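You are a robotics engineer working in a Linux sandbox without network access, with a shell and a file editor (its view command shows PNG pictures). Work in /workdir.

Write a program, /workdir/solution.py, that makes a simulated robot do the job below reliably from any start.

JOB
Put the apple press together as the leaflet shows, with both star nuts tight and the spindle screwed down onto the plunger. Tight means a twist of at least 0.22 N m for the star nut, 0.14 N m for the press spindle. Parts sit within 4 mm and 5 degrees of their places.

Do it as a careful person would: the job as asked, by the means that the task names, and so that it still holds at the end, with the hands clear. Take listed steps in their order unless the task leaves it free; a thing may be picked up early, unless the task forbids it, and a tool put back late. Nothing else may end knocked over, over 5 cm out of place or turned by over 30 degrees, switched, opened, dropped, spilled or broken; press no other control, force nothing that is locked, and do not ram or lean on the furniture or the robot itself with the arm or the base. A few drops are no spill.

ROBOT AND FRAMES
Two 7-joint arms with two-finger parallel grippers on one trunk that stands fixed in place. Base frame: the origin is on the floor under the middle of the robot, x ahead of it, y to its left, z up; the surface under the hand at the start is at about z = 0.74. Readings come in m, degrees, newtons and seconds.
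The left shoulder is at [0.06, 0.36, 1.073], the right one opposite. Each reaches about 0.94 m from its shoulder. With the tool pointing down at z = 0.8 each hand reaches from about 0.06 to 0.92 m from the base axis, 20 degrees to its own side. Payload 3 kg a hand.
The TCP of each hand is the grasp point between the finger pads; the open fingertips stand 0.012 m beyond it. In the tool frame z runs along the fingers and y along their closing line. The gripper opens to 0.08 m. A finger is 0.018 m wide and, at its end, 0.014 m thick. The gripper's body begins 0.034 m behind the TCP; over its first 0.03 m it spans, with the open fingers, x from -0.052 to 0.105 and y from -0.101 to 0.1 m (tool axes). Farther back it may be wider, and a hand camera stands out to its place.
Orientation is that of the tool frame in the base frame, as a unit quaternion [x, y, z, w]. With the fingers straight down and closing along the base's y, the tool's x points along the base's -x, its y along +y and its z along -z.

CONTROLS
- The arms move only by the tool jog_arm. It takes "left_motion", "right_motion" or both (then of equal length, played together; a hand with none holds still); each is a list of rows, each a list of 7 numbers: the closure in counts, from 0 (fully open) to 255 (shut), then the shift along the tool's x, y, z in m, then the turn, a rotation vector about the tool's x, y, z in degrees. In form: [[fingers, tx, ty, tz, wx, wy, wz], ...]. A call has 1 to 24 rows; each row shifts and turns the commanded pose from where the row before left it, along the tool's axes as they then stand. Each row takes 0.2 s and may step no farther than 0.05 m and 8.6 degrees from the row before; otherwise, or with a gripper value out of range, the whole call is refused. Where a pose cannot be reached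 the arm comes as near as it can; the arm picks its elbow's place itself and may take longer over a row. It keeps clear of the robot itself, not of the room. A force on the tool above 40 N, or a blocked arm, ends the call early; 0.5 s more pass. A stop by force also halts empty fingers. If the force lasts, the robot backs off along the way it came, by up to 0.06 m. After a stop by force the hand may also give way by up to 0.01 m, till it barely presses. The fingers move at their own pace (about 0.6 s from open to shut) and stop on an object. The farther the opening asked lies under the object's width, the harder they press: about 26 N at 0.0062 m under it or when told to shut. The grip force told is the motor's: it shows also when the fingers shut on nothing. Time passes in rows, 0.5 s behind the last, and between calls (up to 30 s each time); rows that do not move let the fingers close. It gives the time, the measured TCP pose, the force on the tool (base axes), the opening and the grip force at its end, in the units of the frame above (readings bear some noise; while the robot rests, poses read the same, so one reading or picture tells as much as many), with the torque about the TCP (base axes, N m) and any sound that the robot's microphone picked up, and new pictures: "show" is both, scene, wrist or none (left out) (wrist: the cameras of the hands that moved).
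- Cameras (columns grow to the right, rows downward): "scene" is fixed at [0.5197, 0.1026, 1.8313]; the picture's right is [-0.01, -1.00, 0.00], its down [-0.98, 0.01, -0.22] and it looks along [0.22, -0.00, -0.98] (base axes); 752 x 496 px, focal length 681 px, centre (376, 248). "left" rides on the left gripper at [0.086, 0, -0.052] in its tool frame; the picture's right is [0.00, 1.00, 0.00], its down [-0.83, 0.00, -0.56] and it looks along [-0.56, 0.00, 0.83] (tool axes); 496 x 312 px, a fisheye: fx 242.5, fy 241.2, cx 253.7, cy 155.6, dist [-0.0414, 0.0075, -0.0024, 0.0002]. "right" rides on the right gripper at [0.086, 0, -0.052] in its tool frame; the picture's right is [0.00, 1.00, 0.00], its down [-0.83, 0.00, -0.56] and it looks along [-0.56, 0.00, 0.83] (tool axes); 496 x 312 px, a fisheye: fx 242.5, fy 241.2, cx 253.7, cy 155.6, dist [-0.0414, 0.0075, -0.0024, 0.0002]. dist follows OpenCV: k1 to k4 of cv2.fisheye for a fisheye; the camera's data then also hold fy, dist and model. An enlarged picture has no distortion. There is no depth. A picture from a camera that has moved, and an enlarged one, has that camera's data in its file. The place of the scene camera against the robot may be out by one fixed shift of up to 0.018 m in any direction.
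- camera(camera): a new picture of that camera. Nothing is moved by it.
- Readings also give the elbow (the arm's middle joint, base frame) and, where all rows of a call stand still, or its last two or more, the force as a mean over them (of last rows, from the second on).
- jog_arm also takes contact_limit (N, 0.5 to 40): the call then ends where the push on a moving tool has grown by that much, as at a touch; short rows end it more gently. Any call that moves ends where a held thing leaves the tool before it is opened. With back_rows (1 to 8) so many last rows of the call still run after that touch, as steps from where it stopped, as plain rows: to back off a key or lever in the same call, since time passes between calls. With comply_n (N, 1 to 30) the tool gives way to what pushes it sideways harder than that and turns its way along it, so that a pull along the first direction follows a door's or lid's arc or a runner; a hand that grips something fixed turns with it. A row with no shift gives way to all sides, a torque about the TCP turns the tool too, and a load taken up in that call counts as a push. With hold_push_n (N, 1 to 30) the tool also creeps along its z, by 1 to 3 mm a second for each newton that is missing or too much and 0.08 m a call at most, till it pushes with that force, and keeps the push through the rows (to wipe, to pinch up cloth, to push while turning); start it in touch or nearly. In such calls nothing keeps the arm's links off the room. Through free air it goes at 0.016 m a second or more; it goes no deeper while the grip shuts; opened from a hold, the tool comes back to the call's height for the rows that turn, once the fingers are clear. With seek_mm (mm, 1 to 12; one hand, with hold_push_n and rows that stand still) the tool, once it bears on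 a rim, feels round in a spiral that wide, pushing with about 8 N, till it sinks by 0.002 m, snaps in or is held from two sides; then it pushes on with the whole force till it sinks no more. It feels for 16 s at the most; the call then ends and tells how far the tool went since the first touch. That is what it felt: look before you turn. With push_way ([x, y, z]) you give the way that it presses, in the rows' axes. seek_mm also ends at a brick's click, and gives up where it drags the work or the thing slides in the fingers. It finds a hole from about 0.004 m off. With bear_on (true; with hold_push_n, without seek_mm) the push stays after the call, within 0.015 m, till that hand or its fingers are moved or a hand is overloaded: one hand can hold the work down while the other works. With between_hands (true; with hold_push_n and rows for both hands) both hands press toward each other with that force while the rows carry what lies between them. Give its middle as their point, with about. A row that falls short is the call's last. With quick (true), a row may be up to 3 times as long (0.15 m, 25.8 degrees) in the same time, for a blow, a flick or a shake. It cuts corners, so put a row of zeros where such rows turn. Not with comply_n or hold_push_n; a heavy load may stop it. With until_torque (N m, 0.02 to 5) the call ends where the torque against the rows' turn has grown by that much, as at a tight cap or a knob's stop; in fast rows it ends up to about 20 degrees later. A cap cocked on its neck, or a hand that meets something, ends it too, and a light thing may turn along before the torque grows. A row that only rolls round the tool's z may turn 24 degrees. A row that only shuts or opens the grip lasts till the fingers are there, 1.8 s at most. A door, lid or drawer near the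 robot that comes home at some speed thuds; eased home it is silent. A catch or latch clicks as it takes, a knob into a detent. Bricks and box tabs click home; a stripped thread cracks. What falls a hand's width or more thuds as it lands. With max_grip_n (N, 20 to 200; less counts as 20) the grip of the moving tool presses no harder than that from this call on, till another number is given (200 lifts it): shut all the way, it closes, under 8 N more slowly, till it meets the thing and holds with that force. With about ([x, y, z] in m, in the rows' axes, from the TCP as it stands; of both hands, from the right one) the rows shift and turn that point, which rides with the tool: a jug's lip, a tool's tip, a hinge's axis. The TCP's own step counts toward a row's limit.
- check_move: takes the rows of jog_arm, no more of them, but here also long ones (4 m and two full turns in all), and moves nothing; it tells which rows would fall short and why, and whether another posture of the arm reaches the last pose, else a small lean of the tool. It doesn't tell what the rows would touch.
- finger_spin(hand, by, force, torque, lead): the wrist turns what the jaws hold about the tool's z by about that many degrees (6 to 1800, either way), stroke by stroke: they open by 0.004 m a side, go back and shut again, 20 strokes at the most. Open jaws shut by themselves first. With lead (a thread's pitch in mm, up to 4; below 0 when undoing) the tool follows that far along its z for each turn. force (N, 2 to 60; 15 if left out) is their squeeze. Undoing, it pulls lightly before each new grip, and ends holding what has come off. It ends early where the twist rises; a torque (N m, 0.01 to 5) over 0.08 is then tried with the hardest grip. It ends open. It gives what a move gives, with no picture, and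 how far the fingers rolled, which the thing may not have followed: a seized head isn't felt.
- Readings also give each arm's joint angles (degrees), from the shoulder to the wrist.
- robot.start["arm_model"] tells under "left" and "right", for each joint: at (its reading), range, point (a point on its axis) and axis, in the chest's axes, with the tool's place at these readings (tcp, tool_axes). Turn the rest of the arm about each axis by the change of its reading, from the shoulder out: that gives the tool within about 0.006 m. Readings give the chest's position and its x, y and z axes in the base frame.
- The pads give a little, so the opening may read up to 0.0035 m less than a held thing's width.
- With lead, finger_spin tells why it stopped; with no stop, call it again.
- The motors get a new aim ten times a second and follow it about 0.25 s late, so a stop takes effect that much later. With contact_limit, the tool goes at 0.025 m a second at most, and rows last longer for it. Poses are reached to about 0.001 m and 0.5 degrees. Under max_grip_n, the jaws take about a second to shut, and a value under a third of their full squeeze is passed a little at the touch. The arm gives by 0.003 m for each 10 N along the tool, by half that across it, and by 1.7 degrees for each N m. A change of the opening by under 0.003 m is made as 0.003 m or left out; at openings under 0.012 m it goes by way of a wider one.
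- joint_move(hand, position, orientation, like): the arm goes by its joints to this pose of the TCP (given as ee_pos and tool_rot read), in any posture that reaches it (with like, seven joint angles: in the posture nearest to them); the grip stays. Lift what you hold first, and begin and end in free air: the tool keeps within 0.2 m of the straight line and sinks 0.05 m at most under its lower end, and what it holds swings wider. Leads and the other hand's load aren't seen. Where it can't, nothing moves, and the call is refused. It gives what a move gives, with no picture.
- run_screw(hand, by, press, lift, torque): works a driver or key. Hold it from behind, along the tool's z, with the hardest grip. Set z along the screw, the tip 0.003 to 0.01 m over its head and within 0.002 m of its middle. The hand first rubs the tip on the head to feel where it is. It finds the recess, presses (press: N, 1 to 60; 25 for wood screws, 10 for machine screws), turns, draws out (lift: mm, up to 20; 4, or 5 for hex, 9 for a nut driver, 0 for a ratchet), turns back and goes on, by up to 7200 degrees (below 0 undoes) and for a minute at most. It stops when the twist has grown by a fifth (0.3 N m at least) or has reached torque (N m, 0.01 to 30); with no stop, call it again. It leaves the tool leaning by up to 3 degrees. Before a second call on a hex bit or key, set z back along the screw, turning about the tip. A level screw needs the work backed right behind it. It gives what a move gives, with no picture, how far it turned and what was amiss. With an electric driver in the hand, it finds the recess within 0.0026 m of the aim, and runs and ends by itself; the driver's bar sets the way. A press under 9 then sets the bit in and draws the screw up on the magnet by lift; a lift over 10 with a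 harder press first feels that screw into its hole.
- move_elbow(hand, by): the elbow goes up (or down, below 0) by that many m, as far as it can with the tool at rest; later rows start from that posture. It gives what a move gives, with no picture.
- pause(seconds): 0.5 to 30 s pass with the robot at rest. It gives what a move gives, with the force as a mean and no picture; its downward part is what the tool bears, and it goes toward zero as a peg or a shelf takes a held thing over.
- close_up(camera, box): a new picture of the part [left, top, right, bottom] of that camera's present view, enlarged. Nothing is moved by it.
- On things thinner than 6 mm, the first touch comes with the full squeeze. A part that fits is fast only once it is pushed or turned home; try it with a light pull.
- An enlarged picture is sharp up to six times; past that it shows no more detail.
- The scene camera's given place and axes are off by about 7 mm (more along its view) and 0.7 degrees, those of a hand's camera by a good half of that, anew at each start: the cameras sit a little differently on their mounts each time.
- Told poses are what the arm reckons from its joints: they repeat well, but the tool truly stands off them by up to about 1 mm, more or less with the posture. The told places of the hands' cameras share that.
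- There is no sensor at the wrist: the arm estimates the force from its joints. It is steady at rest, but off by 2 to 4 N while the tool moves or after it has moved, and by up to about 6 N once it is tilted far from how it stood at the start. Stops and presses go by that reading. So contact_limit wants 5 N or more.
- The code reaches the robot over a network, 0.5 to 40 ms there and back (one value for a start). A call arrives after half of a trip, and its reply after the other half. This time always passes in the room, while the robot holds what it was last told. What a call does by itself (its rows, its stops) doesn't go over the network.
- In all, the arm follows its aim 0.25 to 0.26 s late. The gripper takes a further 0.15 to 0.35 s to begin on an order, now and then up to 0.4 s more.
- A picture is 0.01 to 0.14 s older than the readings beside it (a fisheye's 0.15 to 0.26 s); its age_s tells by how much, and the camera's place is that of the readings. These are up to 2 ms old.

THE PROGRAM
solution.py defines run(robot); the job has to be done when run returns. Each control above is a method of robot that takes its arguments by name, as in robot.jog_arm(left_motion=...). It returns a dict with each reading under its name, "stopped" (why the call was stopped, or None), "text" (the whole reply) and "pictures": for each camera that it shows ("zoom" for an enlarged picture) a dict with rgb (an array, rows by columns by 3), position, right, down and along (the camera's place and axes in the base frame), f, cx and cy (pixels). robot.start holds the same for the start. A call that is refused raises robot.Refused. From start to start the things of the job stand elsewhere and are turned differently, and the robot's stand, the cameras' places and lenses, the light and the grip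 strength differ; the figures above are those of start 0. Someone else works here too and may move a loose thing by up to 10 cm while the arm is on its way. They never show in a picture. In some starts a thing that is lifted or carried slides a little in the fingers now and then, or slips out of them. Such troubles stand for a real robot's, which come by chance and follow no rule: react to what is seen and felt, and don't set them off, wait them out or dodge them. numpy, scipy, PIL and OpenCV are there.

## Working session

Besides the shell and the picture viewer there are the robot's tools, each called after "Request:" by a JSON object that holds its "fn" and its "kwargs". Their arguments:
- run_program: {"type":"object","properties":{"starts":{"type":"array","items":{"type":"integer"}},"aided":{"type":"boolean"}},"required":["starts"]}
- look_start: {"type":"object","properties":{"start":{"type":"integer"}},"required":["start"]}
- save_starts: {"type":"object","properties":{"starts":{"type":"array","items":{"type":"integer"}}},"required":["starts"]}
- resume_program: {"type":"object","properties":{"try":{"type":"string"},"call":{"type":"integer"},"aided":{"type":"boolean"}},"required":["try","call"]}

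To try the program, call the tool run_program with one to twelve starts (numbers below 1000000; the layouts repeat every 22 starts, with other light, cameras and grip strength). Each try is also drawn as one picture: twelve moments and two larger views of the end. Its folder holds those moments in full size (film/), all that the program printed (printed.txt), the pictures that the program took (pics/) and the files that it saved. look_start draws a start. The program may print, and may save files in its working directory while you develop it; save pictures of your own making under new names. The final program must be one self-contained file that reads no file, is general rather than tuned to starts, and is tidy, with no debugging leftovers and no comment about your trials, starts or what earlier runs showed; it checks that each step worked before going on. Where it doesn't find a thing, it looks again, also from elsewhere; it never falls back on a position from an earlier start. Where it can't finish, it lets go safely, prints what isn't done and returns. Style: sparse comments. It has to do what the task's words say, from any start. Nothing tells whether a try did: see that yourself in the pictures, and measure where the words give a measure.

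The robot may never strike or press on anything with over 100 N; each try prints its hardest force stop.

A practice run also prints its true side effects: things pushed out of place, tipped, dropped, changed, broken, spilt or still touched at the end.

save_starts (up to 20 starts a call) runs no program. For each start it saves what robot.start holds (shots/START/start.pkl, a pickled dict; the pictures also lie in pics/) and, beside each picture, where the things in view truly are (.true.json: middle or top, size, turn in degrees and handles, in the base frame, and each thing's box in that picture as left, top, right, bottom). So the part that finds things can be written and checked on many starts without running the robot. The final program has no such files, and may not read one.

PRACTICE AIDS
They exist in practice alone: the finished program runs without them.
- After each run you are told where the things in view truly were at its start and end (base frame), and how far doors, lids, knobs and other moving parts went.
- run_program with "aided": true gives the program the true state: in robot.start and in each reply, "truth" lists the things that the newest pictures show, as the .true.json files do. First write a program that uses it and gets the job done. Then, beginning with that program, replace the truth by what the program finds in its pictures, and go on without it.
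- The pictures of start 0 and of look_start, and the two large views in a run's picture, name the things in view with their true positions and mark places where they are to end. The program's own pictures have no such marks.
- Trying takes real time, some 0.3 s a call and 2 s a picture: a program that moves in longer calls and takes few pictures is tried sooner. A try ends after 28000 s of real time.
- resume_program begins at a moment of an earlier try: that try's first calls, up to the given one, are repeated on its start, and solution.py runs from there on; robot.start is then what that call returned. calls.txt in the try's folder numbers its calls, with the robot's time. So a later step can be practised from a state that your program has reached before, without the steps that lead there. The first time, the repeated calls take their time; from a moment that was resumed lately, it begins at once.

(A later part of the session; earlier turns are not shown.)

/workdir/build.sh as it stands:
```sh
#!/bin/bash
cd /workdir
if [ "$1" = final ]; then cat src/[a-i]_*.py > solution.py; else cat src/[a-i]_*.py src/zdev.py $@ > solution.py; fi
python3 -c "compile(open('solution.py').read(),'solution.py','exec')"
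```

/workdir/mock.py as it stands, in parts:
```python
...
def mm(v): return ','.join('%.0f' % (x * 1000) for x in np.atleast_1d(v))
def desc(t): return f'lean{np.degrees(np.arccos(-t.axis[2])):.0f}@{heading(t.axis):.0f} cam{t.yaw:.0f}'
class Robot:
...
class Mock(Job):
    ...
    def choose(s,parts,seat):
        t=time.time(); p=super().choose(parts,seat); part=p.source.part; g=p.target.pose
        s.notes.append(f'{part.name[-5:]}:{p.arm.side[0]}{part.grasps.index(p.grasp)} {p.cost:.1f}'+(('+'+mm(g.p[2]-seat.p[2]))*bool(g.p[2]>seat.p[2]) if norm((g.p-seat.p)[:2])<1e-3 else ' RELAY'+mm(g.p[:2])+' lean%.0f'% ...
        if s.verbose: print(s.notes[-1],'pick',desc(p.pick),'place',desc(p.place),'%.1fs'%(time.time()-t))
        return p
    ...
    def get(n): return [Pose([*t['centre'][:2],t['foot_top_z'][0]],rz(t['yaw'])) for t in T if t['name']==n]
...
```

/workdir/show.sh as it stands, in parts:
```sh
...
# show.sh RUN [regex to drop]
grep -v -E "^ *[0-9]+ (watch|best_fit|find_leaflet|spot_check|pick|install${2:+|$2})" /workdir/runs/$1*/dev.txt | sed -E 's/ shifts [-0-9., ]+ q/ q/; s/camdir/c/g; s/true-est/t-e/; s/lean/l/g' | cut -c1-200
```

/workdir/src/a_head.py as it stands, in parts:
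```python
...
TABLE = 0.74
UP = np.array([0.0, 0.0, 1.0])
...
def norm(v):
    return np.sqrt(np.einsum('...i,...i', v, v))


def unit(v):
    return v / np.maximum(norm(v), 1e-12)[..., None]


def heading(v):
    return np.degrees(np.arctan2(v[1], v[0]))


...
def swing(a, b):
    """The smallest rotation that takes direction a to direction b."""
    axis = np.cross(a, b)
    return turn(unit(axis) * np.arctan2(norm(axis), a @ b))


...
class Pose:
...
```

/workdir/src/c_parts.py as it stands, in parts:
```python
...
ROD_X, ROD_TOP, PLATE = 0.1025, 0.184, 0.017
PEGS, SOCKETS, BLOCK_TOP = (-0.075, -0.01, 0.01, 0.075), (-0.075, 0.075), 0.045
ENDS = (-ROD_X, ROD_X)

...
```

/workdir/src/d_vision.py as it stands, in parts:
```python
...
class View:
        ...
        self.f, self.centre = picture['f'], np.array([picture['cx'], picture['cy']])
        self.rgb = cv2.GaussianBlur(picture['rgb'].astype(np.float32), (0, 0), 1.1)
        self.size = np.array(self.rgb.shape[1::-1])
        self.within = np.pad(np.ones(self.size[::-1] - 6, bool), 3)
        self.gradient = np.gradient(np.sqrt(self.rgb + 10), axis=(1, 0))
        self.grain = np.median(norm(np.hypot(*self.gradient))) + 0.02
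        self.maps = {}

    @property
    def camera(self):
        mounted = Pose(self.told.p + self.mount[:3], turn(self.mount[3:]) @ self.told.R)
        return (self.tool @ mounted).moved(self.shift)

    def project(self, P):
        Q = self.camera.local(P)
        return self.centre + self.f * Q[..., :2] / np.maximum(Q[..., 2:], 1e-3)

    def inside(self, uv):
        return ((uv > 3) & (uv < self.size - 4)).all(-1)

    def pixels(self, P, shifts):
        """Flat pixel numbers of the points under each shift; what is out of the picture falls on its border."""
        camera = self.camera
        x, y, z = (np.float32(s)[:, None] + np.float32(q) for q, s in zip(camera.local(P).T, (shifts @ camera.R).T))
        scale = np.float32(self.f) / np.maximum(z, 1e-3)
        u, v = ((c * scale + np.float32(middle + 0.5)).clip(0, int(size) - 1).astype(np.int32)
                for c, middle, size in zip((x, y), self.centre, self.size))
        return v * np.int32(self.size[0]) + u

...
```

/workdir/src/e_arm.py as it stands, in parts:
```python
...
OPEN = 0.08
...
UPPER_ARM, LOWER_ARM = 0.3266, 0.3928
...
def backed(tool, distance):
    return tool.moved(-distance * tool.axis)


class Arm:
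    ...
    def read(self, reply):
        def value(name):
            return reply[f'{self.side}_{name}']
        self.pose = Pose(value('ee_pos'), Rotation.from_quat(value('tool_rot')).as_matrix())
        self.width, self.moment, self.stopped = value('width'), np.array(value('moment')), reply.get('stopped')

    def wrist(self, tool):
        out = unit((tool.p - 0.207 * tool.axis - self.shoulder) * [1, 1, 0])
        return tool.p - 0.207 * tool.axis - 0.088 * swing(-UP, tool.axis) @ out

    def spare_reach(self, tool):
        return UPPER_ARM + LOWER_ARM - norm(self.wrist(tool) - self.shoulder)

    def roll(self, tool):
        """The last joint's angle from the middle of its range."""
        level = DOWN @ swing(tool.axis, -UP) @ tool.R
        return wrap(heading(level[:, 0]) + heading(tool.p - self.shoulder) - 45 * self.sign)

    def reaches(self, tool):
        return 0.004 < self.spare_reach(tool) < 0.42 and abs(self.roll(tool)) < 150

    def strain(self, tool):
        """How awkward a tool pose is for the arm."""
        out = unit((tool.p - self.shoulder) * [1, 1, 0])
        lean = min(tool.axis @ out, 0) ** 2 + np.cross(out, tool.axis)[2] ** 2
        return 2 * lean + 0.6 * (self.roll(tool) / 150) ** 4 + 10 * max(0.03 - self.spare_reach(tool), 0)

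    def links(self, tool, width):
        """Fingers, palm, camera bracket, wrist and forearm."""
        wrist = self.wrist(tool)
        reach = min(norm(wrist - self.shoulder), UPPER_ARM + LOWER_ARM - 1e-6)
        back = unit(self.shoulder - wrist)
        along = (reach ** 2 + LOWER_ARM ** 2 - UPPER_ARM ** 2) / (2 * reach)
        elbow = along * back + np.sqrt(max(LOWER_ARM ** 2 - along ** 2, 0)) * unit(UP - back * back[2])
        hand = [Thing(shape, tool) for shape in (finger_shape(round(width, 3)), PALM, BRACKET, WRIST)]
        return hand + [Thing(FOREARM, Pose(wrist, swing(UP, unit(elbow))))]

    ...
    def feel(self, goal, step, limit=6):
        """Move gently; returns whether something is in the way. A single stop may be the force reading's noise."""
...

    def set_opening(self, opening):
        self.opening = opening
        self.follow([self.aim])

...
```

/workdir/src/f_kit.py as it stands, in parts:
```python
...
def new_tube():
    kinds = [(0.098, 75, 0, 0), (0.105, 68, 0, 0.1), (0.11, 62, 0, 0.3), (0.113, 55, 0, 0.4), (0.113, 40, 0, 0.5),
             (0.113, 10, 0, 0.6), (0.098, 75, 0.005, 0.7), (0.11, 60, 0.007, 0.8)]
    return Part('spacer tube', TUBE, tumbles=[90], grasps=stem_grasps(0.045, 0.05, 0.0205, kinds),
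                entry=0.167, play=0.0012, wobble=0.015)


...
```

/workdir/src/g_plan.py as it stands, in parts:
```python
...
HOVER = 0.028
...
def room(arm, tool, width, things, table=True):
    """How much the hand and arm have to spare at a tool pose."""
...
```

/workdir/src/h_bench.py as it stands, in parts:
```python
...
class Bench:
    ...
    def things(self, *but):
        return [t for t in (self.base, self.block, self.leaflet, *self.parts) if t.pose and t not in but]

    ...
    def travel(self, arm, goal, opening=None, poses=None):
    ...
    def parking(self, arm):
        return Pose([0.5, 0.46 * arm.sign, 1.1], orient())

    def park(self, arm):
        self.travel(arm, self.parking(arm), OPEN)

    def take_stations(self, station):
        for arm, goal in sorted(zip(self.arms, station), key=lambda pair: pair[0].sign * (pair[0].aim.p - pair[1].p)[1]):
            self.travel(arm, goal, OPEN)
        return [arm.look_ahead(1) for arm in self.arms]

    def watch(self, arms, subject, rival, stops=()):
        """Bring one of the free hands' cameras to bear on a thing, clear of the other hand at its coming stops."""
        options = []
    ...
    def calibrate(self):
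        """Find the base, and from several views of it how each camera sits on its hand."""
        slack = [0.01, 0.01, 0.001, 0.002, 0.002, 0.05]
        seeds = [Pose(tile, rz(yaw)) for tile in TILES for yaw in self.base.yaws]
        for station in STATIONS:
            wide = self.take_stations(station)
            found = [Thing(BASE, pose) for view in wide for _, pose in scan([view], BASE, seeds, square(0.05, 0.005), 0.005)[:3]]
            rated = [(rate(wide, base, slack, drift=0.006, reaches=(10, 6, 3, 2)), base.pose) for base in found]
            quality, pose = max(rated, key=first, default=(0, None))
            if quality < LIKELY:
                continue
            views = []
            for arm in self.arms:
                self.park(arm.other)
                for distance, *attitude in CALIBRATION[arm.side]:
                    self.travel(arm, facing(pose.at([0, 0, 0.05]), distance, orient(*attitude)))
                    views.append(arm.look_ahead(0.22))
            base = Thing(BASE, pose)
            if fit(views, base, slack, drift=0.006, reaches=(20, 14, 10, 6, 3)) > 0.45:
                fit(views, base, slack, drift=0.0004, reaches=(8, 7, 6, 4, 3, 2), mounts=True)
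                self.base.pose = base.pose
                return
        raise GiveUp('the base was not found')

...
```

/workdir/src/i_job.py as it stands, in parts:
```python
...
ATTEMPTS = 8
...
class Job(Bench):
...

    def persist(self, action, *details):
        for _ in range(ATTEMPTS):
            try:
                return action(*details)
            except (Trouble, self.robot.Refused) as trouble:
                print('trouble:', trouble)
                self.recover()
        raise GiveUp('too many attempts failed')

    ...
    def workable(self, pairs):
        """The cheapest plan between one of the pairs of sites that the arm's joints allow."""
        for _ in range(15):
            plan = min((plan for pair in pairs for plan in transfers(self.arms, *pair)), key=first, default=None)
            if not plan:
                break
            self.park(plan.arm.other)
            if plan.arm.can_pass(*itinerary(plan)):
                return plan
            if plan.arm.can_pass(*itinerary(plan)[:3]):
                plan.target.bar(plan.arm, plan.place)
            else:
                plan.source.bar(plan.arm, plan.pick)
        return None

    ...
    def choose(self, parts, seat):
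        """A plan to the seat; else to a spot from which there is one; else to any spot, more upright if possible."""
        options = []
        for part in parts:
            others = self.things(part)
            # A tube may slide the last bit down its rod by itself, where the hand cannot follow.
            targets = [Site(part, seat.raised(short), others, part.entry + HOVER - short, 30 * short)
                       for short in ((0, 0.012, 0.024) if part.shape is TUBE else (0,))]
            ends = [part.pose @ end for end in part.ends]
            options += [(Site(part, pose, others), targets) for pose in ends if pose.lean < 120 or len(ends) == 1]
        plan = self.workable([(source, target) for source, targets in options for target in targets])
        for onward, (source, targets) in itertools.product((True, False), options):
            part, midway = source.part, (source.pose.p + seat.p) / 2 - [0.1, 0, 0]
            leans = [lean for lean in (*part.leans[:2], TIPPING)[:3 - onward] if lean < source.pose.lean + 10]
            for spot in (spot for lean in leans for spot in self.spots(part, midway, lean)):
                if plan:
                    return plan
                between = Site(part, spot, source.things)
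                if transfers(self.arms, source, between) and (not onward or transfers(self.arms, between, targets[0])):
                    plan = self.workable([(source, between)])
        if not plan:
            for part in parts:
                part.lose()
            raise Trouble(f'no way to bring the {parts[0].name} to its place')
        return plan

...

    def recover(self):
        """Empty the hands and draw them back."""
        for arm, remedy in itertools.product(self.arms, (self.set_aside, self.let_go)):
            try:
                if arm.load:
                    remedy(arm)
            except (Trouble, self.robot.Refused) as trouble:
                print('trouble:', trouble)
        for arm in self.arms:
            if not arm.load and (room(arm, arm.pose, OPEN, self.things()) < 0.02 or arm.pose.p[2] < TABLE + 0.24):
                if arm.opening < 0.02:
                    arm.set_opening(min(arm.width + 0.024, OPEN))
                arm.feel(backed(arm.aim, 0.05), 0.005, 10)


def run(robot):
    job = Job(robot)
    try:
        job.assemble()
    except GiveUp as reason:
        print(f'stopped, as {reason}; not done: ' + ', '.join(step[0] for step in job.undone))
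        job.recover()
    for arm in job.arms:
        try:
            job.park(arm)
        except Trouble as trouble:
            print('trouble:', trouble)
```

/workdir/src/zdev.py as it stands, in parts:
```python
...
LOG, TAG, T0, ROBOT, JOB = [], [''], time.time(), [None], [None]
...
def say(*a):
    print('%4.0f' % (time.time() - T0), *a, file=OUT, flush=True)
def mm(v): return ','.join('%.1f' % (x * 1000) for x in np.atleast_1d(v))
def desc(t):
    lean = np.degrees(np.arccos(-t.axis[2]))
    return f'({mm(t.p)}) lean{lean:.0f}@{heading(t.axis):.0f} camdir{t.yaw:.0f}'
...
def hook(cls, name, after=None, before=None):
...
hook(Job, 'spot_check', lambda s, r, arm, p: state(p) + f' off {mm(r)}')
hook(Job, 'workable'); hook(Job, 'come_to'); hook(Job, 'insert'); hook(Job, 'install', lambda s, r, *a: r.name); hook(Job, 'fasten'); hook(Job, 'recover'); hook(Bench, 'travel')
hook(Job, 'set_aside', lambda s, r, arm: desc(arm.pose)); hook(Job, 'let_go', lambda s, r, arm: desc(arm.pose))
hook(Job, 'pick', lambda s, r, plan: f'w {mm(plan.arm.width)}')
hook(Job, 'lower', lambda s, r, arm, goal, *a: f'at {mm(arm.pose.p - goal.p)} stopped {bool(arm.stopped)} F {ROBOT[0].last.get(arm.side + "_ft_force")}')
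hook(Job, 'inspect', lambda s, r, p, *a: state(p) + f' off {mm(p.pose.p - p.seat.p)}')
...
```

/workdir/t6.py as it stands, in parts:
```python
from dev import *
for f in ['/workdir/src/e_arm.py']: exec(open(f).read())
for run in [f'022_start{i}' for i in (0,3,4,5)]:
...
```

```bash
cd /workdir && cat > sub.py <<'E'
def sub(p,*pairs):
    s=open(p).read()
    for a,b in pairs:
        assert s.count(a)==1,(p,a,s.count(a)); s=s.replace(a,b)
    open(p,'w').write(s)
E
python3 - <<'E'
from sub import sub
sub('src/e_arm.py',
('''        self.width, self.moment, self.stopped = value('width'), np.array(value('moment')), reply.get('stopped')
''','''        self.width, self.moment, self.joints = value('width'), value('moment'), value('joint angles')
        self.stopped = reply.get('stopped')
'''),
('''    def spare_reach(self, tool):
''','''    def forearm(self, tool):
        """Its direction from the wrist, with the elbow up."""
        back = self.shoulder - self.wrist(tool)
        reach, back = min(norm(back), UPPER_ARM + LOWER_ARM - 1e-6), unit(back)
        along = (reach ** 2 + LOWER_ARM ** 2 - UPPER_ARM ** 2) / (2 * reach)
        return unit(along * back + np.sqrt(max(LOWER_ARM ** 2 - along ** 2, 0)) * unit(UP - back * back[2]))

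    def bend(self, tool):
        """The sixth joint's angle, downward from the forearm's line; it has little range upward."""
        back = self.forearm(tool)
        return np.degrees(np.arctan2(tool.axis @ unit(back * back[2] - UP), -tool.axis @ back)) - 12

    def spare_reach(self, tool):
'''),
("and abs(self.roll(tool)) < 150\n","and abs(self.roll(tool)) < 150 and self.bend(tool) > -24\n"),
('''        return 2 * lean + 0.6 * (self.roll(tool) / 150) ** 4 + 10 * max(0.03 - self.spare_reach(tool), 0)
''','''        limits = 0.6 * (self.roll(tool) / 150) ** 4 + 0.04 * max(8 - self.bend(tool), 0)
        return 2 * lean + limits + 10 * max(0.03 - self.spare_reach(tool), 0)
'''),
('''        wrist = self.wrist(tool)
        reach = min(norm(wrist - self.shoulder), UPPER_ARM + LOWER_ARM - 1e-6)
        back = unit(self.shoulder - wrist)
        along = (reach ** 2 + LOWER_ARM ** 2 - UPPER_ARM ** 2) / (2 * reach)
        elbow = along * back + np.sqrt(max(LOWER_ARM ** 2 - along ** 2, 0)) * unit(UP - back * back[2])
''',''),
("Pose(wrist, swing(UP, unit(elbow)))","Pose(self.wrist(tool), swing(UP, self.forearm(tool)))"),
('''    def set_opening(self, opening):
''','''    @property
    def wound(self):
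        return max(abs(self.joints[2]), abs(self.joints[4])) > 25

    def unwind(self):
        """Go back to the plain posture, elbow up, where the hand stands now."""
        like = [-heading(self.aim.p - self.shoulder), 0, 0, 130, 0, 60, 0]
        self.read(self.robot.joint_move(hand=self.side, position=self.aim.p.tolist(), like=[*map(float, like)],
                                        orientation=Rotation.from_matrix(self.aim.R).as_quat().tolist()))
        self.aim, self.shift = self.pose if self.stopped else self.aim, None

    def set_opening(self, opening):
'''))
sub('src/f_kit.py',
('''    kinds = [(0.098, 75, 0, 0), (0.105, 68, 0, 0.1), (0.11, 62, 0, 0.3), (0.113, 55, 0, 0.4), (0.113, 40, 0, 0.5),
             (0.113, 10, 0, 0.6), (0.098, 75, 0.005, 0.7), (0.11, 60, 0.007, 0.8)]
''','''    kinds = [(0.098, 55, 0, 0), (0.101, 45, 0, 0.1), (0.104, 33, 0, 0.2), (0.106, 10, 0, 0.3), (0.098, 68, 0, 0.3),
             (0.113, 50, 0, 0.7), (0.098, 78, 0.005, 0.8), (0.11, 60, 0.007, 0.9)]
'''))
sub('src/h_bench.py',
('''        self.travel(arm, self.parking(arm), OPEN)

    def take_stations(self, station):
''','''        self.travel(arm, self.parking(arm), OPEN)
        if arm.wound:
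            arm.unwind()

    def take_stations(self, station):
        for arm in self.arms:
            if arm.wound:
                self.park(arm)
'''))
sub('src/i_job.py',
('''            self.park(plan.arm.other)
''','''            for arm in self.arms:
                if arm.wound or arm is not plan.arm:
                    self.park(arm)
'''),
("part.entry + HOVER - short, 30 * short)","part.entry + HOVER - short, 10 * short)"),
("((0, 0.012, 0.024) if","((0, 0.02, 0.03, 0.04) if"),
('''        for arm, remedy in itertools.product(self.arms, (self.set_aside, self.let_go)):
            try:
                if arm.load:
                    remedy(arm)
            except (Trouble, self.robot.Refused) as trouble:
                print('trouble:', trouble)
        for arm in self.arms:
            if not arm.load and (room(arm, arm.pose, OPEN, self.things()) < 0.02 or arm.pose.p[2] < TABLE + 0.24):
                if arm.opening < 0.02:
                    arm.set_opening(min(arm.width + 0.024, OPEN))
                arm.feel(backed(arm.aim, 0.05), 0.005, 10)
''','''        for arm in self.arms:
            for remedy in (self.set_aside, self.let_go):
                if arm.load:
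                    self.attempt(remedy, arm)
            if not arm.load:
                self.attempt(self.draw_back, arm)
'''),
('''    def recover(self):
''','''    def draw_back(self, arm):
        if room(arm, arm.pose, OPEN, self.things()) < 0.02 or arm.pose.p[2] < TABLE + 0.24:
            if arm.opening < 0.02:
                arm.set_opening(min(arm.width + 0.024, OPEN))
            arm.feel(backed(arm.aim, 0.05), 0.005, 10)

    def recover(self):
'''),
('''    def persist(self, action, *details):
        for _ in range(ATTEMPTS):
            try:
                return action(*details)
            except (Trouble, self.robot.Refused) as trouble:
                print('trouble:', trouble)
                self.recover()
''','''    def attempt(self, action, *details):
        try:
            action(*details)
        except (Trouble, self.robot.Refused) as trouble:
            print('trouble:', trouble)
            return False
        return True

    def persist(self, action, *details):
        for _ in range(ATTEMPTS):
            if self.attempt(action, *details):
                return
            self.recover()
'''),
('''        try:
            job.park(arm)
        except Trouble as trouble:
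            print('trouble:', trouble)
''','''        job.attempt(job.park, arm)
'''))
sub('mock.py',("def desc(t): return f'lean","def desc(t,a=None): return f'b{a.bend(t):.0f} '*1 + desc0(t) if a else desc0(t)\ndef desc0(t): return f'lean"),
("'pick',desc(p.pick),'place',desc(p.place)","'pick',desc(p.pick,p.arm),'place',desc(p.place,p.arm)"),
("{p.cost:.1f}'+","{p.cost:.1f} b{p.arm.bend(p.pick):.0f}/{p.arm.bend(p.place):.0f}'+"))
sub('src/zdev.py',("hook(Job, 'workable');","hook(Arm, 'unwind', lambda s, r: f'{s.side} {np.round(s.joints).tolist()} off {mm(s.pose.p - s.aim.p)}', lambda s: say('   wound', s.side, np.round(s.joints).tolist())); hook(Job, 'workable');"),
("lambda s, r, plan: f'w {mm(plan.arm.width)}')","lambda s, r, plan: f'w {mm(plan.arm.width)} J {np.round(plan.arm.joints).tolist()}')"),
("F {ROBOT[0].last.get(arm.side + \"_ft_force\")}')","F {ROBOT[0].last.get(arm.side + \"_ft_force\")} J {np.round(arm.joints).astype(int).tolist()} b{arm.bend(arm.pose):.0f}')"))
E
./build.sh
(OMP_NUM_THREADS=1 python3 mock.py 0 1 2 3 4 5 6 7 8 9 10 > m1.txt 2>&1 &) ; OMP_NUM_THREADS=1 python3 mock.py 11 12 13 14 15 16 17 18 19 20 21 > m2.txt 2>&1; sleep 15; cat m1.txt m2.txt | cut -d'|' -f1,4,5,7,8,9 | cut -c1-200
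```

```text
0 14s  dish:l0 0.3 b13/10 |  tube:r4 0.9 b16/12+40 |  tube:r2 1.2 b9/17+40 | r nut:r2 0.2 b19/47 | r nut:l7 1.7 b12/12 | indle:r4 0.3 b13/37
1 14s  dish:l0 0.3 b10/10 |  tube:r4 0.9 b15/12+40 |  tube:r2 1.2 b4/17+40 | r nut:r2 0.2 b15/47 | r nut:r7 2.1 b3/29 | indle:r4 0.3 b14/37
2 16s  dish:l0 0.3 b7/10 |  tube:r4 0.9 b20/12+40 |  tube:r2 1.0 b10/17+40 | r nut:r2 0.2 b12/47 | r nut:l7 1.9 b14/12 | indle:r4 0.3 b16/37
3 19s  dish:r1 0.2 b30/30 |  tube:r4 0.9 b9/13+40 |  tube:l4 1.3 b32/6+40 | r nut:r2 0.2 b12/47 | r nut:l2 0.3 b36/35 | indle:r4 0.4 b11/37
4 18s  dish:r1 0.2 b32/30 |  tube:l4 0.9 b25/12+40 |  tube:r2 1.5 b4/17+40 | r nut:r2 0.2 b10/47 | r nut:l1 0.4 b54/60 | indle:r4 0.4 b17/37
5 16s  dish:l0 0.3 b8/10 |  tube:l4 0.9 b25/12+40 |  tube:r2 1.6 b3/17+40 | r nut:r2 0.2 b14/47 | r nut:l4 0.5 b22/15 | indle:r4 0.4 b16/37
6 15s  dish:l0 0.3 b14/10 |  tube:r4 0.9 b11/13+40 |  tube:r2 1.4 b3/17+40 | r nut:r2 0.2 b16/47 | r nut:l7 3.1 b34/12 | indle:r4 0.3 b8/37
7 14s  dish:r1 0.2 b32/30 |  tube:r4 0.9 b13/13+40 |  tube:r2 1.2 b6/17+40 | r nut:r2 0.3 b17/47 | r nut:l2 0.4 b42/35 | indle:r4 0.3 b8/37
8 20s  dish:r1 0.2 b31/30 |  tube:r4 1.0 b10/13+40 |  tube:l4 1.3 b33/6+40 | r nut:r2 0.2 b12/47 | r nut:l2 0.5 b43/35 | indle:r4 0.4 b14/37
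9 16s  dish:r1 0.2 b30/30 |  tube:r4 1.0 b16/12+40 |  tube:l4 1.3 b27/6+40 | r nut:r2 0.2 b13/47 | r nut:l4 0.6 b25/15 | indle:r4 0.4 b20/37
10 18s  dish:l0 0.3 b10/10 |  tube:r4 1.0 b7/14+40 |  tube:l4 1.5 b21/6+40 | r nut:r2 0.2 b10/47 | r nut:l2 0.3 b32/35 | indle:r4 0.4 b9/37
11 17s  dish:l0 0.3 b14/10 |  tube:l4 1.0 b24/12+40 |  tube:l2 1.5 b14/8+40 | r nut:r2 0.2 b10/47 | r nut:l4 0.7 b29/15 | indle:r4 0.4 b14/37
12 19s  dish:l0 0.3 b17/10 |  tube:l4 1.0 b28/12+40 |  tube:r2 1.6 b8/17+40 | r nut:r2 0.3 b12/47 | r nut:l0 0.4 b54/60 | indle:r4 0.4 b8/37
13 19s  dish:r1 0.2 b32/30 |  tube:r6 1.0 b53/52+40 |  tube:r2 1.5 b7/17+40 | r nut:l0 0.2 b47/74 | r nut:l7 2.3 b15/12 | indle:r4 0.4 b14/37
14 22s  dish:r1 0.3 b34/30 |  tube:r4 0.9 b9/13+40 |  tube:r2 1.5 b4/17+40 | r nut:r2 0.2 b11/47 | r nut:l1 0.5 b58/60 | indle:r4 0.3 b9/37
15 15s  dish:r1 0.3 b35/30 |  tube:r4 0.9 b13/13+40 |  tube:r2 1.3 b4/17+40 | r nut:r2 0.2 b11/47 | r nut:l2 0.3 b36/35 | indle:r4 0.3 b10/37
16 19s  dish:r1 0.2 b30/30 |  tube:r4 1.0 b11/12+40 |  tube:r2 1.5 b10/17+40 | r nut:r2 0.5 b19/47 | r nut:r4 1.2 b32/10 RELAY625,93 lean0 | r nut:l0 0.1 b30/60 
17 14s  dish:l0 0.3 b14/10 |  tube:l4 1.0 b26/12+40 |  tube:r2 1.5 b4/17+40 | r nut:r2 0.3 b16/47 | r nut:l2 0.3 b35/35 | indle:r4 0.4 b20/37
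18 18s  dish:l0 0.3 b15/10 |  tube:r4 0.9 b8/13+40 |  tube:l4 1.2 b30/6+40 | r nut:r2 0.2 b11/47 | r nut:l2 0.3 b37/35 | indle:r4 0.4 b10/37
19 16s  dish:r1 0.3 b36/30 |  tube:r4 0.9 b14/13+40 |  tube:r2 1.2 b7/17+40 | r nut:r2 0.2 b14/47 | r nut:l4 0.7 b29/15 | indle:r4 0.3 b9/37
20 18s  dish:l0 0.3 b10/10 |  tube:r6 1.0 b55/52+40 |  tube:l4 1.2 b31/6+40 | r nut:r2 0.2 b16/47 | r nut:l2 0.5 b46/35 | indle:r4 0.4 b15/37
21 18s  dish:l0 0.3 b13/10 |  tube:l4 0.9 b23/12+40 |  tube:r2 1.5 b10/17+40 | r nut:r2 0.3 b13/47 | r nut:l2 0.3 b35/35 | indle:r4 0.4 b13/37
```

```bash
cd /workdir && python3 - <<'E'
from sub import sub
sub('src/c_parts.py',("ENDS = (-ROD_X, ROD_X)","ENDS = (ROD_X, -ROD_X)"))
sub('src/i_job.py',("((0, 0.02, 0.03, 0.04) if","((0, 0.02, 0.036) if"))
E
./build.sh
(OMP_NUM_THREADS=1 python3 mock.py 0 1 2 3 4 5 6 7 8 9 10 > m1.txt 2>&1 &) ; OMP_NUM_THREADS=1 python3 mock.py 11 12 13 14 15 16 17 18 19 20 21 > m2.txt 2>&1; sleep 10; cat m1.txt m2.txt | cut -d'|' -f4,5,7,8,9,10 | cut -c1-200
```

```text
  tube:r2 1.4 b-2/17+36 |  tube:r4 0.9 b24/12+36 | r nut:l2 0.8 b48/35 | r nut:r2 0.2 b11/47 | indle:r4 0.3 b13/37
  tube:r2 1.4 b8/17+36 |  tube:r4 0.9 b21/12+36 | r nut:l2 0.3 b37/35 | r nut:r2 0.2 b16/47 | indle:r4 0.3 b14/37
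  tube:r2 1.2 b2/17+36 |  tube:r4 1.0 b31/12+36 | r nut:l2 0.3 b34/35 | r nut:r2 0.3 b24/47 | indle:r4 0.3 b16/37
  tube:l4 1.2 b32/9+36 |  tube:r4 0.9 b9/12+36 | r nut:l2 0.3 b36/35 | r nut:r2 0.2 b12/47 | indle:r4 0.4 b11/37
  tube:l4 1.0 b25/8+36 |  tube:r4 0.9 b9/12+36 | r nut:l1 0.4 b54/60 | r nut:r2 0.2 b10/47 | indle:r4 0.4 b17/37
  tube:l4 1.0 b25/9+36 |  tube:r4 0.9 b9/12+36 | r nut:l2 0.6 b36/35 | r nut:r2 0.2 b10/47 | indle:r4 0.4 b16/37
  tube:r2 1.6 b8/17+36 |  tube:r4 0.9 b17/12+36 | r nut:l2 0.4 b42/35 | r nut:l7 2.9 b34/10 | indle:r4 0.3 b8/37
  tube:r2 1.5 b-3/17+36 |  tube:r4 0.9 b21/12+36 | r nut:l0 0.1 b56/60 | r nut:r2 0.3 b13/47 | indle:r4 0.3 b8/37
  tube:l4 1.3 b33/9+36 |  tube:r4 0.9 b6/12+36 | r nut:l2 0.5 b43/35 | r nut:r2 0.2 b12/47 | indle:r4 0.4 b14/37
  tube:l4 1.3 b27/9+36 |  tube:r4 0.9 b12/12+36 | r nut:l1 0.1 b49/60 | r nut:r2 0.3 b9/47 | indle:r4 0.4 b20/37
  tube:l4 1.4 b21/9+36 |  tube:r4 0.9 b7/12+36 | r nut:l2 0.3 b32/35 | r nut:r2 0.2 b10/47 | indle:r4 0.4 b9/37
  tube:l4 1.1 b24/9+36 |  tube:r4 0.9 b8/12+36 | r nut:l2 0.3 b33/35 | r nut:r2 0.2 b9/47 | indle:r4 0.4 b14/37
  tube:l4 1.1 b28/9+36 |  tube:r6 1.0 b42/51+36 | r nut:l0 0.4 b54/60 | r nut:r2 0.3 b12/47 | indle:r4 0.4 b8/37
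  tube:r2 1.5 b11/17+36 |  tube:r4 0.9 b10/12+36 | r nut:l0 0.0 b47/60 | r nut:r2 0.2 b14/47 | indle:r4 0.4 b14/37
  tube:l2 1.5 b15/8+36 |  tube:r4 0.9 b9/12+36 | r nut:l1 0.5 b58/60 | r nut:r2 0.2 b11/47 | indle:r4 0.3 b9/37
  tube:r2 1.5 b-5/17+36 |  tube:r4 0.9 b19/12+36 | r nut:l2 0.3 b36/35 | r nut:r2 0.2 b11/47 | indle:r4 0.3 b10/37
  tube:l2 1.5 b17/8+36 |  tube:r4 0.9 b8/12+36 | r nut:l2 1.0 b49/35 | r nut:r4 1.0 b32/24 | indle:r4 0.4 b14/37
  tube:l4 1.1 b26/8+36 |  tube:r4 0.9 b12/12+36 | r nut:l2 0.3 b35/35 | r nut:r2 0.2 b12/47 | indle:r4 0.4 b20/37
  tube:l4 1.2 b30/9+36 |  tube:r4 0.9 b8/12+36 | r nut:l2 0.3 b37/35 | r nut:r2 0.2 b11/47 | indle:r4 0.4 b10/37
  tube:r2 1.5 b-3/17+36 |  tube:r4 0.9 b23/12+36 | r nut:l2 0.4 b39/35 | r nut:r2 0.2 b10/47 | indle:r4 0.3 b9/37
  tube:l4 1.2 b31/8+36 |  tube:r4 0.9 b10/12+36 | r nut:l4 0.6 b20/15 | r nut:r2 0.2 b16/47 | indle:r4 0.4 b15/37
  tube:l4 1.0 b23/9+36 |  tube:r4 0.9 b8/12+36 | r nut:l4 0.7 b11/15 | r nut:r2 0.2 b12/47 | indle:r4 0.4 b13/37
```

Request:
{"fn": "run_program", "kwargs": {"starts": [6,7,8,10], "aided": true}}

```text
start 6: the program ran to its end; ended at 1844 s after 1021 calls; force stops 0; side effects: none; picture: runs/029_start6/film.png
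truly, at the start (base frame, m): juice dish middle [0.66, 0.35, 0.755], turned -90.0 degrees; slatted cage middle [0.807, 0.542, 0.782], turned -63.0 degrees; press plunger middle [0.836, 0.385, 0.798], turned -81.0 degrees; spacer tube middle [0.87, -0.159, 0.851], turned -115.0 degrees; spacer tube middle [0.843, -0.218, 0.851], turned -115.0 degrees; cross beam middle [0.609, -0.125, 0.755], turned -107.0 degrees; star nut middle [0.788, -0.072, 0.751], turned -128.0 degrees; star nut middle [0.719, -0.126, 0.751], turned -97.0 degrees; press spindle middle [0.807, -0.295, 0.792], turned -115.0 degrees; apple press base middle [0.77, 0.11, 0.832], turned -90.0 degrees
truly, at the end (base frame, m): juice dish middle [0.77, 0.108, 0.772], turned -147.0 degrees; slatted cage middle [0.771, 0.107, 0.803], turned -34.0 degrees; press plunger middle [0.772, 0.105, 0.824], turned -97.0 degrees; spacer tube middle [0.768, 0.006, 0.823], turned -87.0 degrees; spacer tube middle [0.77, 0.213, 0.823], turned -100.0 degrees; cross beam middle [0.769, 0.109, 0.905], turned -91.0 degrees; star nut middle [0.768, 0.007, 0.923], turned -178.0 degrees; star nut middle [0.77, 0.213, 0.923], turned -129.0 degrees; press spindle middle [0.769, 0.109, 0.93], turned -88.0 degrees
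trouble: the cage slipped out of the left hand
trouble: the spacer tube has slid to the fingertips
trouble: the spacer tube has slid to the fingertips

start 7: the program ran to its end; ended at 1338 s after 681 calls; force stops 0; side effects: none; picture: runs/029_start7/film.png
truly, at the start (base frame, m): juice dish middle [0.639, 0.339, 0.755], turned -89.0 degrees; slatted cage middle [0.662, 0.52, 0.782], turned -60.0 degrees; press plunger middle [0.824, 0.354, 0.798], turned -76.0 degrees; spacer tube middle [0.884, -0.126, 0.851], turned -125.0 degrees; spacer tube middle [0.846, -0.178, 0.851], turned -125.0 degrees; cross beam middle [0.616, -0.148, 0.755], turned -84.0 degrees; star nut middle [0.691, -0.093, 0.751], turned -69.0 degrees; star nut middle [0.704, -0.166, 0.751], turned -81.0 degrees; press spindle middle [0.797, -0.248, 0.792], turned -125.0 degrees
truly, at the end (base frame, m): juice dish middle [0.77, 0.109, 0.772], turned -133.0 degrees; slatted cage middle [0.769, 0.11, 0.803], turned -94.0 degrees; press plunger middle [0.77, 0.11, 0.824], turned -91.0 degrees; spacer tube middle [0.767, 0.007, 0.823], turned -105.0 degrees; spacer tube middle [0.77, 0.212, 0.823], turned -69.0 degrees; cross beam middle [0.769, 0.108, 0.905], turned -91.0 degrees; star nut middle [0.77, 0.212, 0.923], turned -83.0 degrees; star nut middle [0.767, 0.006, 0.923], turned -59.0 degrees; press spindle middle [0.769, 0.108, 0.93], turned -105.0 degrees

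start 8: the program ran to its end; ended at 1389 s after 707 calls; force stops 0; side effects: none; picture: runs/029_start8/film.png
truly, at the start (base frame, m): juice dish middle [0.629, 0.343, 0.755], turned -87.0 degrees; slatted cage middle [0.764, 0.522, 0.782], turned -81.0 degrees; press plunger middle [0.82, 0.377, 0.798], turned -91.0 degrees; spacer tube middle [0.797, -0.15, 0.851], turned -86.0 degrees; spacer tube middle [0.802, -0.214, 0.851], turned -86.0 degrees; cross beam middle [0.638, -0.209, 0.755], turned -84.0 degrees; star nut middle [0.722, -0.112, 0.751], turned -102.0 degrees; star nut middle [0.709, -0.209, 0.751], turned -82.0 degrees; press spindle middle [0.809, -0.299, 0.792], turned -86.0 degrees; peg block middle [0.803, -0.224, 0.78], turned -86.0 degrees; apple press base middle [0.77, 0.11, 0.832], turned -90.0 degrees
truly, at the end (base frame, m): juice dish middle [0.77, 0.11, 0.772], turned -131.0 degrees; slatted cage middle [0.769, 0.109, 0.803], turned -107.0 degrees; press plunger middle [0.769, 0.108, 0.824], turned -101.0 degrees; spacer tube middle [0.77, 0.212, 0.823], turned -31.0 degrees; spacer tube middle [0.767, 0.007, 0.823], turned -90.0 degrees; cross beam middle [0.768, 0.109, 0.905], turned -91.0 degrees; star nut middle [0.77, 0.212, 0.923], turned -147.0 degrees; star nut middle [0.767, 0.006, 0.923], turned -84.0 degrees; press spindle middle [0.768, 0.109, 0.93], turned -97.0 degrees

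start 10: the program ran to its end; ended at 1468 s after 764 calls; force stops 0; side effects: none; picture: runs/029_start10/film.png
truly, at the start (base frame, m): juice dish middle [0.63, 0.382, 0.755], turned -89.0 degrees; slatted cage middle [0.798, 0.523, 0.782], turned -108.0 degrees; press plunger middle [0.783, 0.341, 0.798], turned -111.0 degrees; spacer tube middle [0.784, -0.079, 0.851], turned -90.0 degrees; spacer tube middle [0.785, -0.144, 0.851], turned -90.0 degrees; cross beam middle [0.621, -0.215, 0.755], turned -97.0 degrees; star nut middle [0.703, -0.083, 0.751], turned -96.0 degrees; star nut middle [0.7, -0.234, 0.751], turned -96.0 degrees; press spindle middle [0.786, -0.229, 0.792], turned -90.0 degrees; peg block middle [0.785, -0.154, 0.78], turned -90.0 degrees; apple press base middle [0.77, 0.11, 0.832], turned -90.0 degrees
truly, at the end (base frame, m): juice dish middle [0.77, 0.11, 0.772], turned -146.0 degrees; slatted cage middle [0.769, 0.11, 0.803], turned -136.0 degrees; press plunger middle [0.769, 0.11, 0.824], turned -129.0 degrees; spacer tube middle [0.77, 0.213, 0.823], turned -28.0 degrees; spacer tube middle [0.77, 0.006, 0.823], turned -97.0 degrees; cross beam middle [0.77, 0.11, 0.905], turned -90.0 degrees; star nut middle [0.77, 0.213, 0.923], turned -149.0 degrees; star nut middle [0.77, 0.007, 0.923], turned -90.0 degrees; press spindle middle [0.77, 0.11, 0.93], turned -94.0 degrees
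trouble: the juice dish is not where it was
```

```bash
cd /workdir; for s in 6 7 8 10; do echo == $s; grep -E "!!|END|off aim|RELAY|check_move|wound|unwind|examine|LOST|heard" runs/029_start$s/dev.txt | sed -E 's/hand would fall short//; s/\(1 is at the shoulder\)//; s/camdir/c/g' | cut -c1-170 | head -26; done
```

```text
== 6
 109 !! travel: the cage slipped out of the left hand q [] call 140 view 29
 122 examine cage (811.2,527.1,740.2) lean0.2 | true-est -0.3,-0.1,-0.2 tilt 0  [5s c162 v35]
 123    wound left [-47.0, -21.0, 32.0, 133.0, 12.0, 65.0, -23.0]
 124 unwind left [-14.0, -18.0, 1.0, 134.0, 0.0, 64.0, -13.0] off 0.0,-0.1,-0.2  [0s c165 v35]
 288 !! pick: the spacer tube has slid to the fingertips q [0.22, 0.3, 0.15, 0.65, 0.41, 0.22] call 365 view 70
 305 examine spacer tube (843.3,-218.0,784.9) lean0.0 | true-est 0.7,-0.0,-0.4 tilt 0  [8s c388 v76]
 321 !! pick: the spacer tube has slid to the fingertips q [0.25, 0.28, 0.16, 0.32, 0.6, 0.6] call 408 view 79
 323    wound right [18.0, -20.0, -28.0, 133.0, -10.0, 65.0, -5.0]
 323 unwind right [2.0, -18.0, -14.0, 134.0, -4.0, 64.0, -9.0] off 0.0,0.5,0.2  [0s c412 v79]
 340 examine spacer tube (869.5,-158.3,784.5) lean0.2 | true-est 0.3,-0.8,-0.0 tilt 0  [10s c434 v85]
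 393    off aim insert right -0.2,-0.3,5.5 [-0.   0.1  0.1] n 27 c 486 [33.6, 58.2, 9.9, 48.3, -3.3, 29.1, -7.3] []
 398    off aim insert right -0.1,-0.1,5.6 [-0.2  0.   0.1] n 3 c 492 [33.6, 59.6, 9.9, 49.1, -3.4, 26.9, -7.5] []
 399    off aim lower right 0.3,0.1,6.1 [-0.3  0.  -0.1] n 7 c 493 [33.5, 60.4, 9.9, 49.4, -3.4, 25.9, -7.6] []
 404    off aim lower right 0.2,0.5,6.6 [-0.2  0.  -0. ] n 24 c 495 [34.0, 71.6, 9.9, 46.1, -3.6, 18.1, -8.8] []
 406    off aim lower right 0.2,0.4,7.1 [-0.2  0.  -0. ] n 5 c 496 [34.1, 72.7, 9.9, 45.2, -3.6, 17.9, -8.9] []
 410    off aim insert right 1.4,1.5,6.5 [0.1 0.  0. ] n 27 c 498 [33.7, 59.6, 10.1, 45.8, -3.4, 30.0, -7.4] []
 414    off aim insert right 1.0,1.3,6.3 [-0.   0.  -0.1] n 3 c 504 [33.6, 59.6, 10.1, 49.2, -3.4, 26.6, -7.4] []
 416    off aim lower right 1.3,1.6,7.2 [ 0.1 -0.  -0.1] n 7 c 505 [33.6, 60.3, 10.1, 49.6, -3.5, 25.5, -7.5] []
 590 refresh star nut LOST q0.54 [0s c700 v147]
 594 examine star nut None  [4s c712 v149]
 601 examine star nut None  [5s c722 v151]
 610 examine star nut None  [5s c732 v153]
 611    wound left [-41.0, -20.0, 26.0, 133.0, 10.0, 65.0, -21.0]
 612 unwind left [-14.0, -18.0, 1.0, 134.0, 0.0, 64.0, -13.0] off -0.1,0.2,-0.3  [0s c735 v153]
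 623 examine star nut None  [5s c753 v159]
 630 examine star nut (718.7,-124.9,740.0) lean0.2 | true-est 0.3,-1.0,0.2 tilt 0  [6s c763 v161]
== 7
 857 END undone [] calls 681 views 145 robot time 1337.8
== 8
 223    wound left [16.0, -20.0, -27.0, 134.0, -10.0, 64.0, -5.0]
 223 unwind left [-14.0, -18.0, 1.0, 134.0, 0.0, 64.0, -13.0] off 0.5,0.0,0.1  [1s c292 v59]
 276    wound right [31.0, -23.0, -40.0, 133.0, -16.0, 67.0, 0.0]
 276 unwind right [1.0, -18.0, -13.0, 134.0, -4.0, 65.0, -10.0] off -0.7,0.2,-0.2  [0s c362 v76]
 277 choose cross beam left grasp4 cost 1.35 pick(639.1,-208.1,756.8) lean22@-84 c96 place(589.7,-57.9,757.0) lean22@-90 c90 RELAY lean0  [2s c363 v76]
 719    off aim wrench left -1.8,-0.3,-0.3 [-0.1  0.2  1.1] n 1 c 619 [20.7, 58.7, 11.5, 49.2, -10.0, 73.0, -71.3] []
 864 END undone [] calls 707 views 145 robot time 1388.5
== 10
  68 !! spot_check: the juice dish is not where it was q [0.13] call 72 view 16
  80 examine juice dish (656.6,457.4,740.1) lean0.1 | true-est -0.6,0.6,-0.1 tilt 0  [5s c97 v22]
 117    wound right [15.0, -20.0, -26.0, 133.0, -10.0, 65.0, -5.0]
 117 unwind right [1.0, -18.0, -13.0, 134.0, -4.0, 64.0, -10.0] off 0.0,-0.7,-0.4  [0s c155 v33]
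 331    wound right [15.0, -20.0, -25.0, 134.0, -10.0, 65.0, -5.0]
 332 unwind right [1.0, -18.0, -12.0, 134.0, -4.0, 64.0, -9.0] off 0.3,0.1,0.2  [1s c405 v83]
 876 END undone [] calls 764 views 155 robot time 1468.3
```

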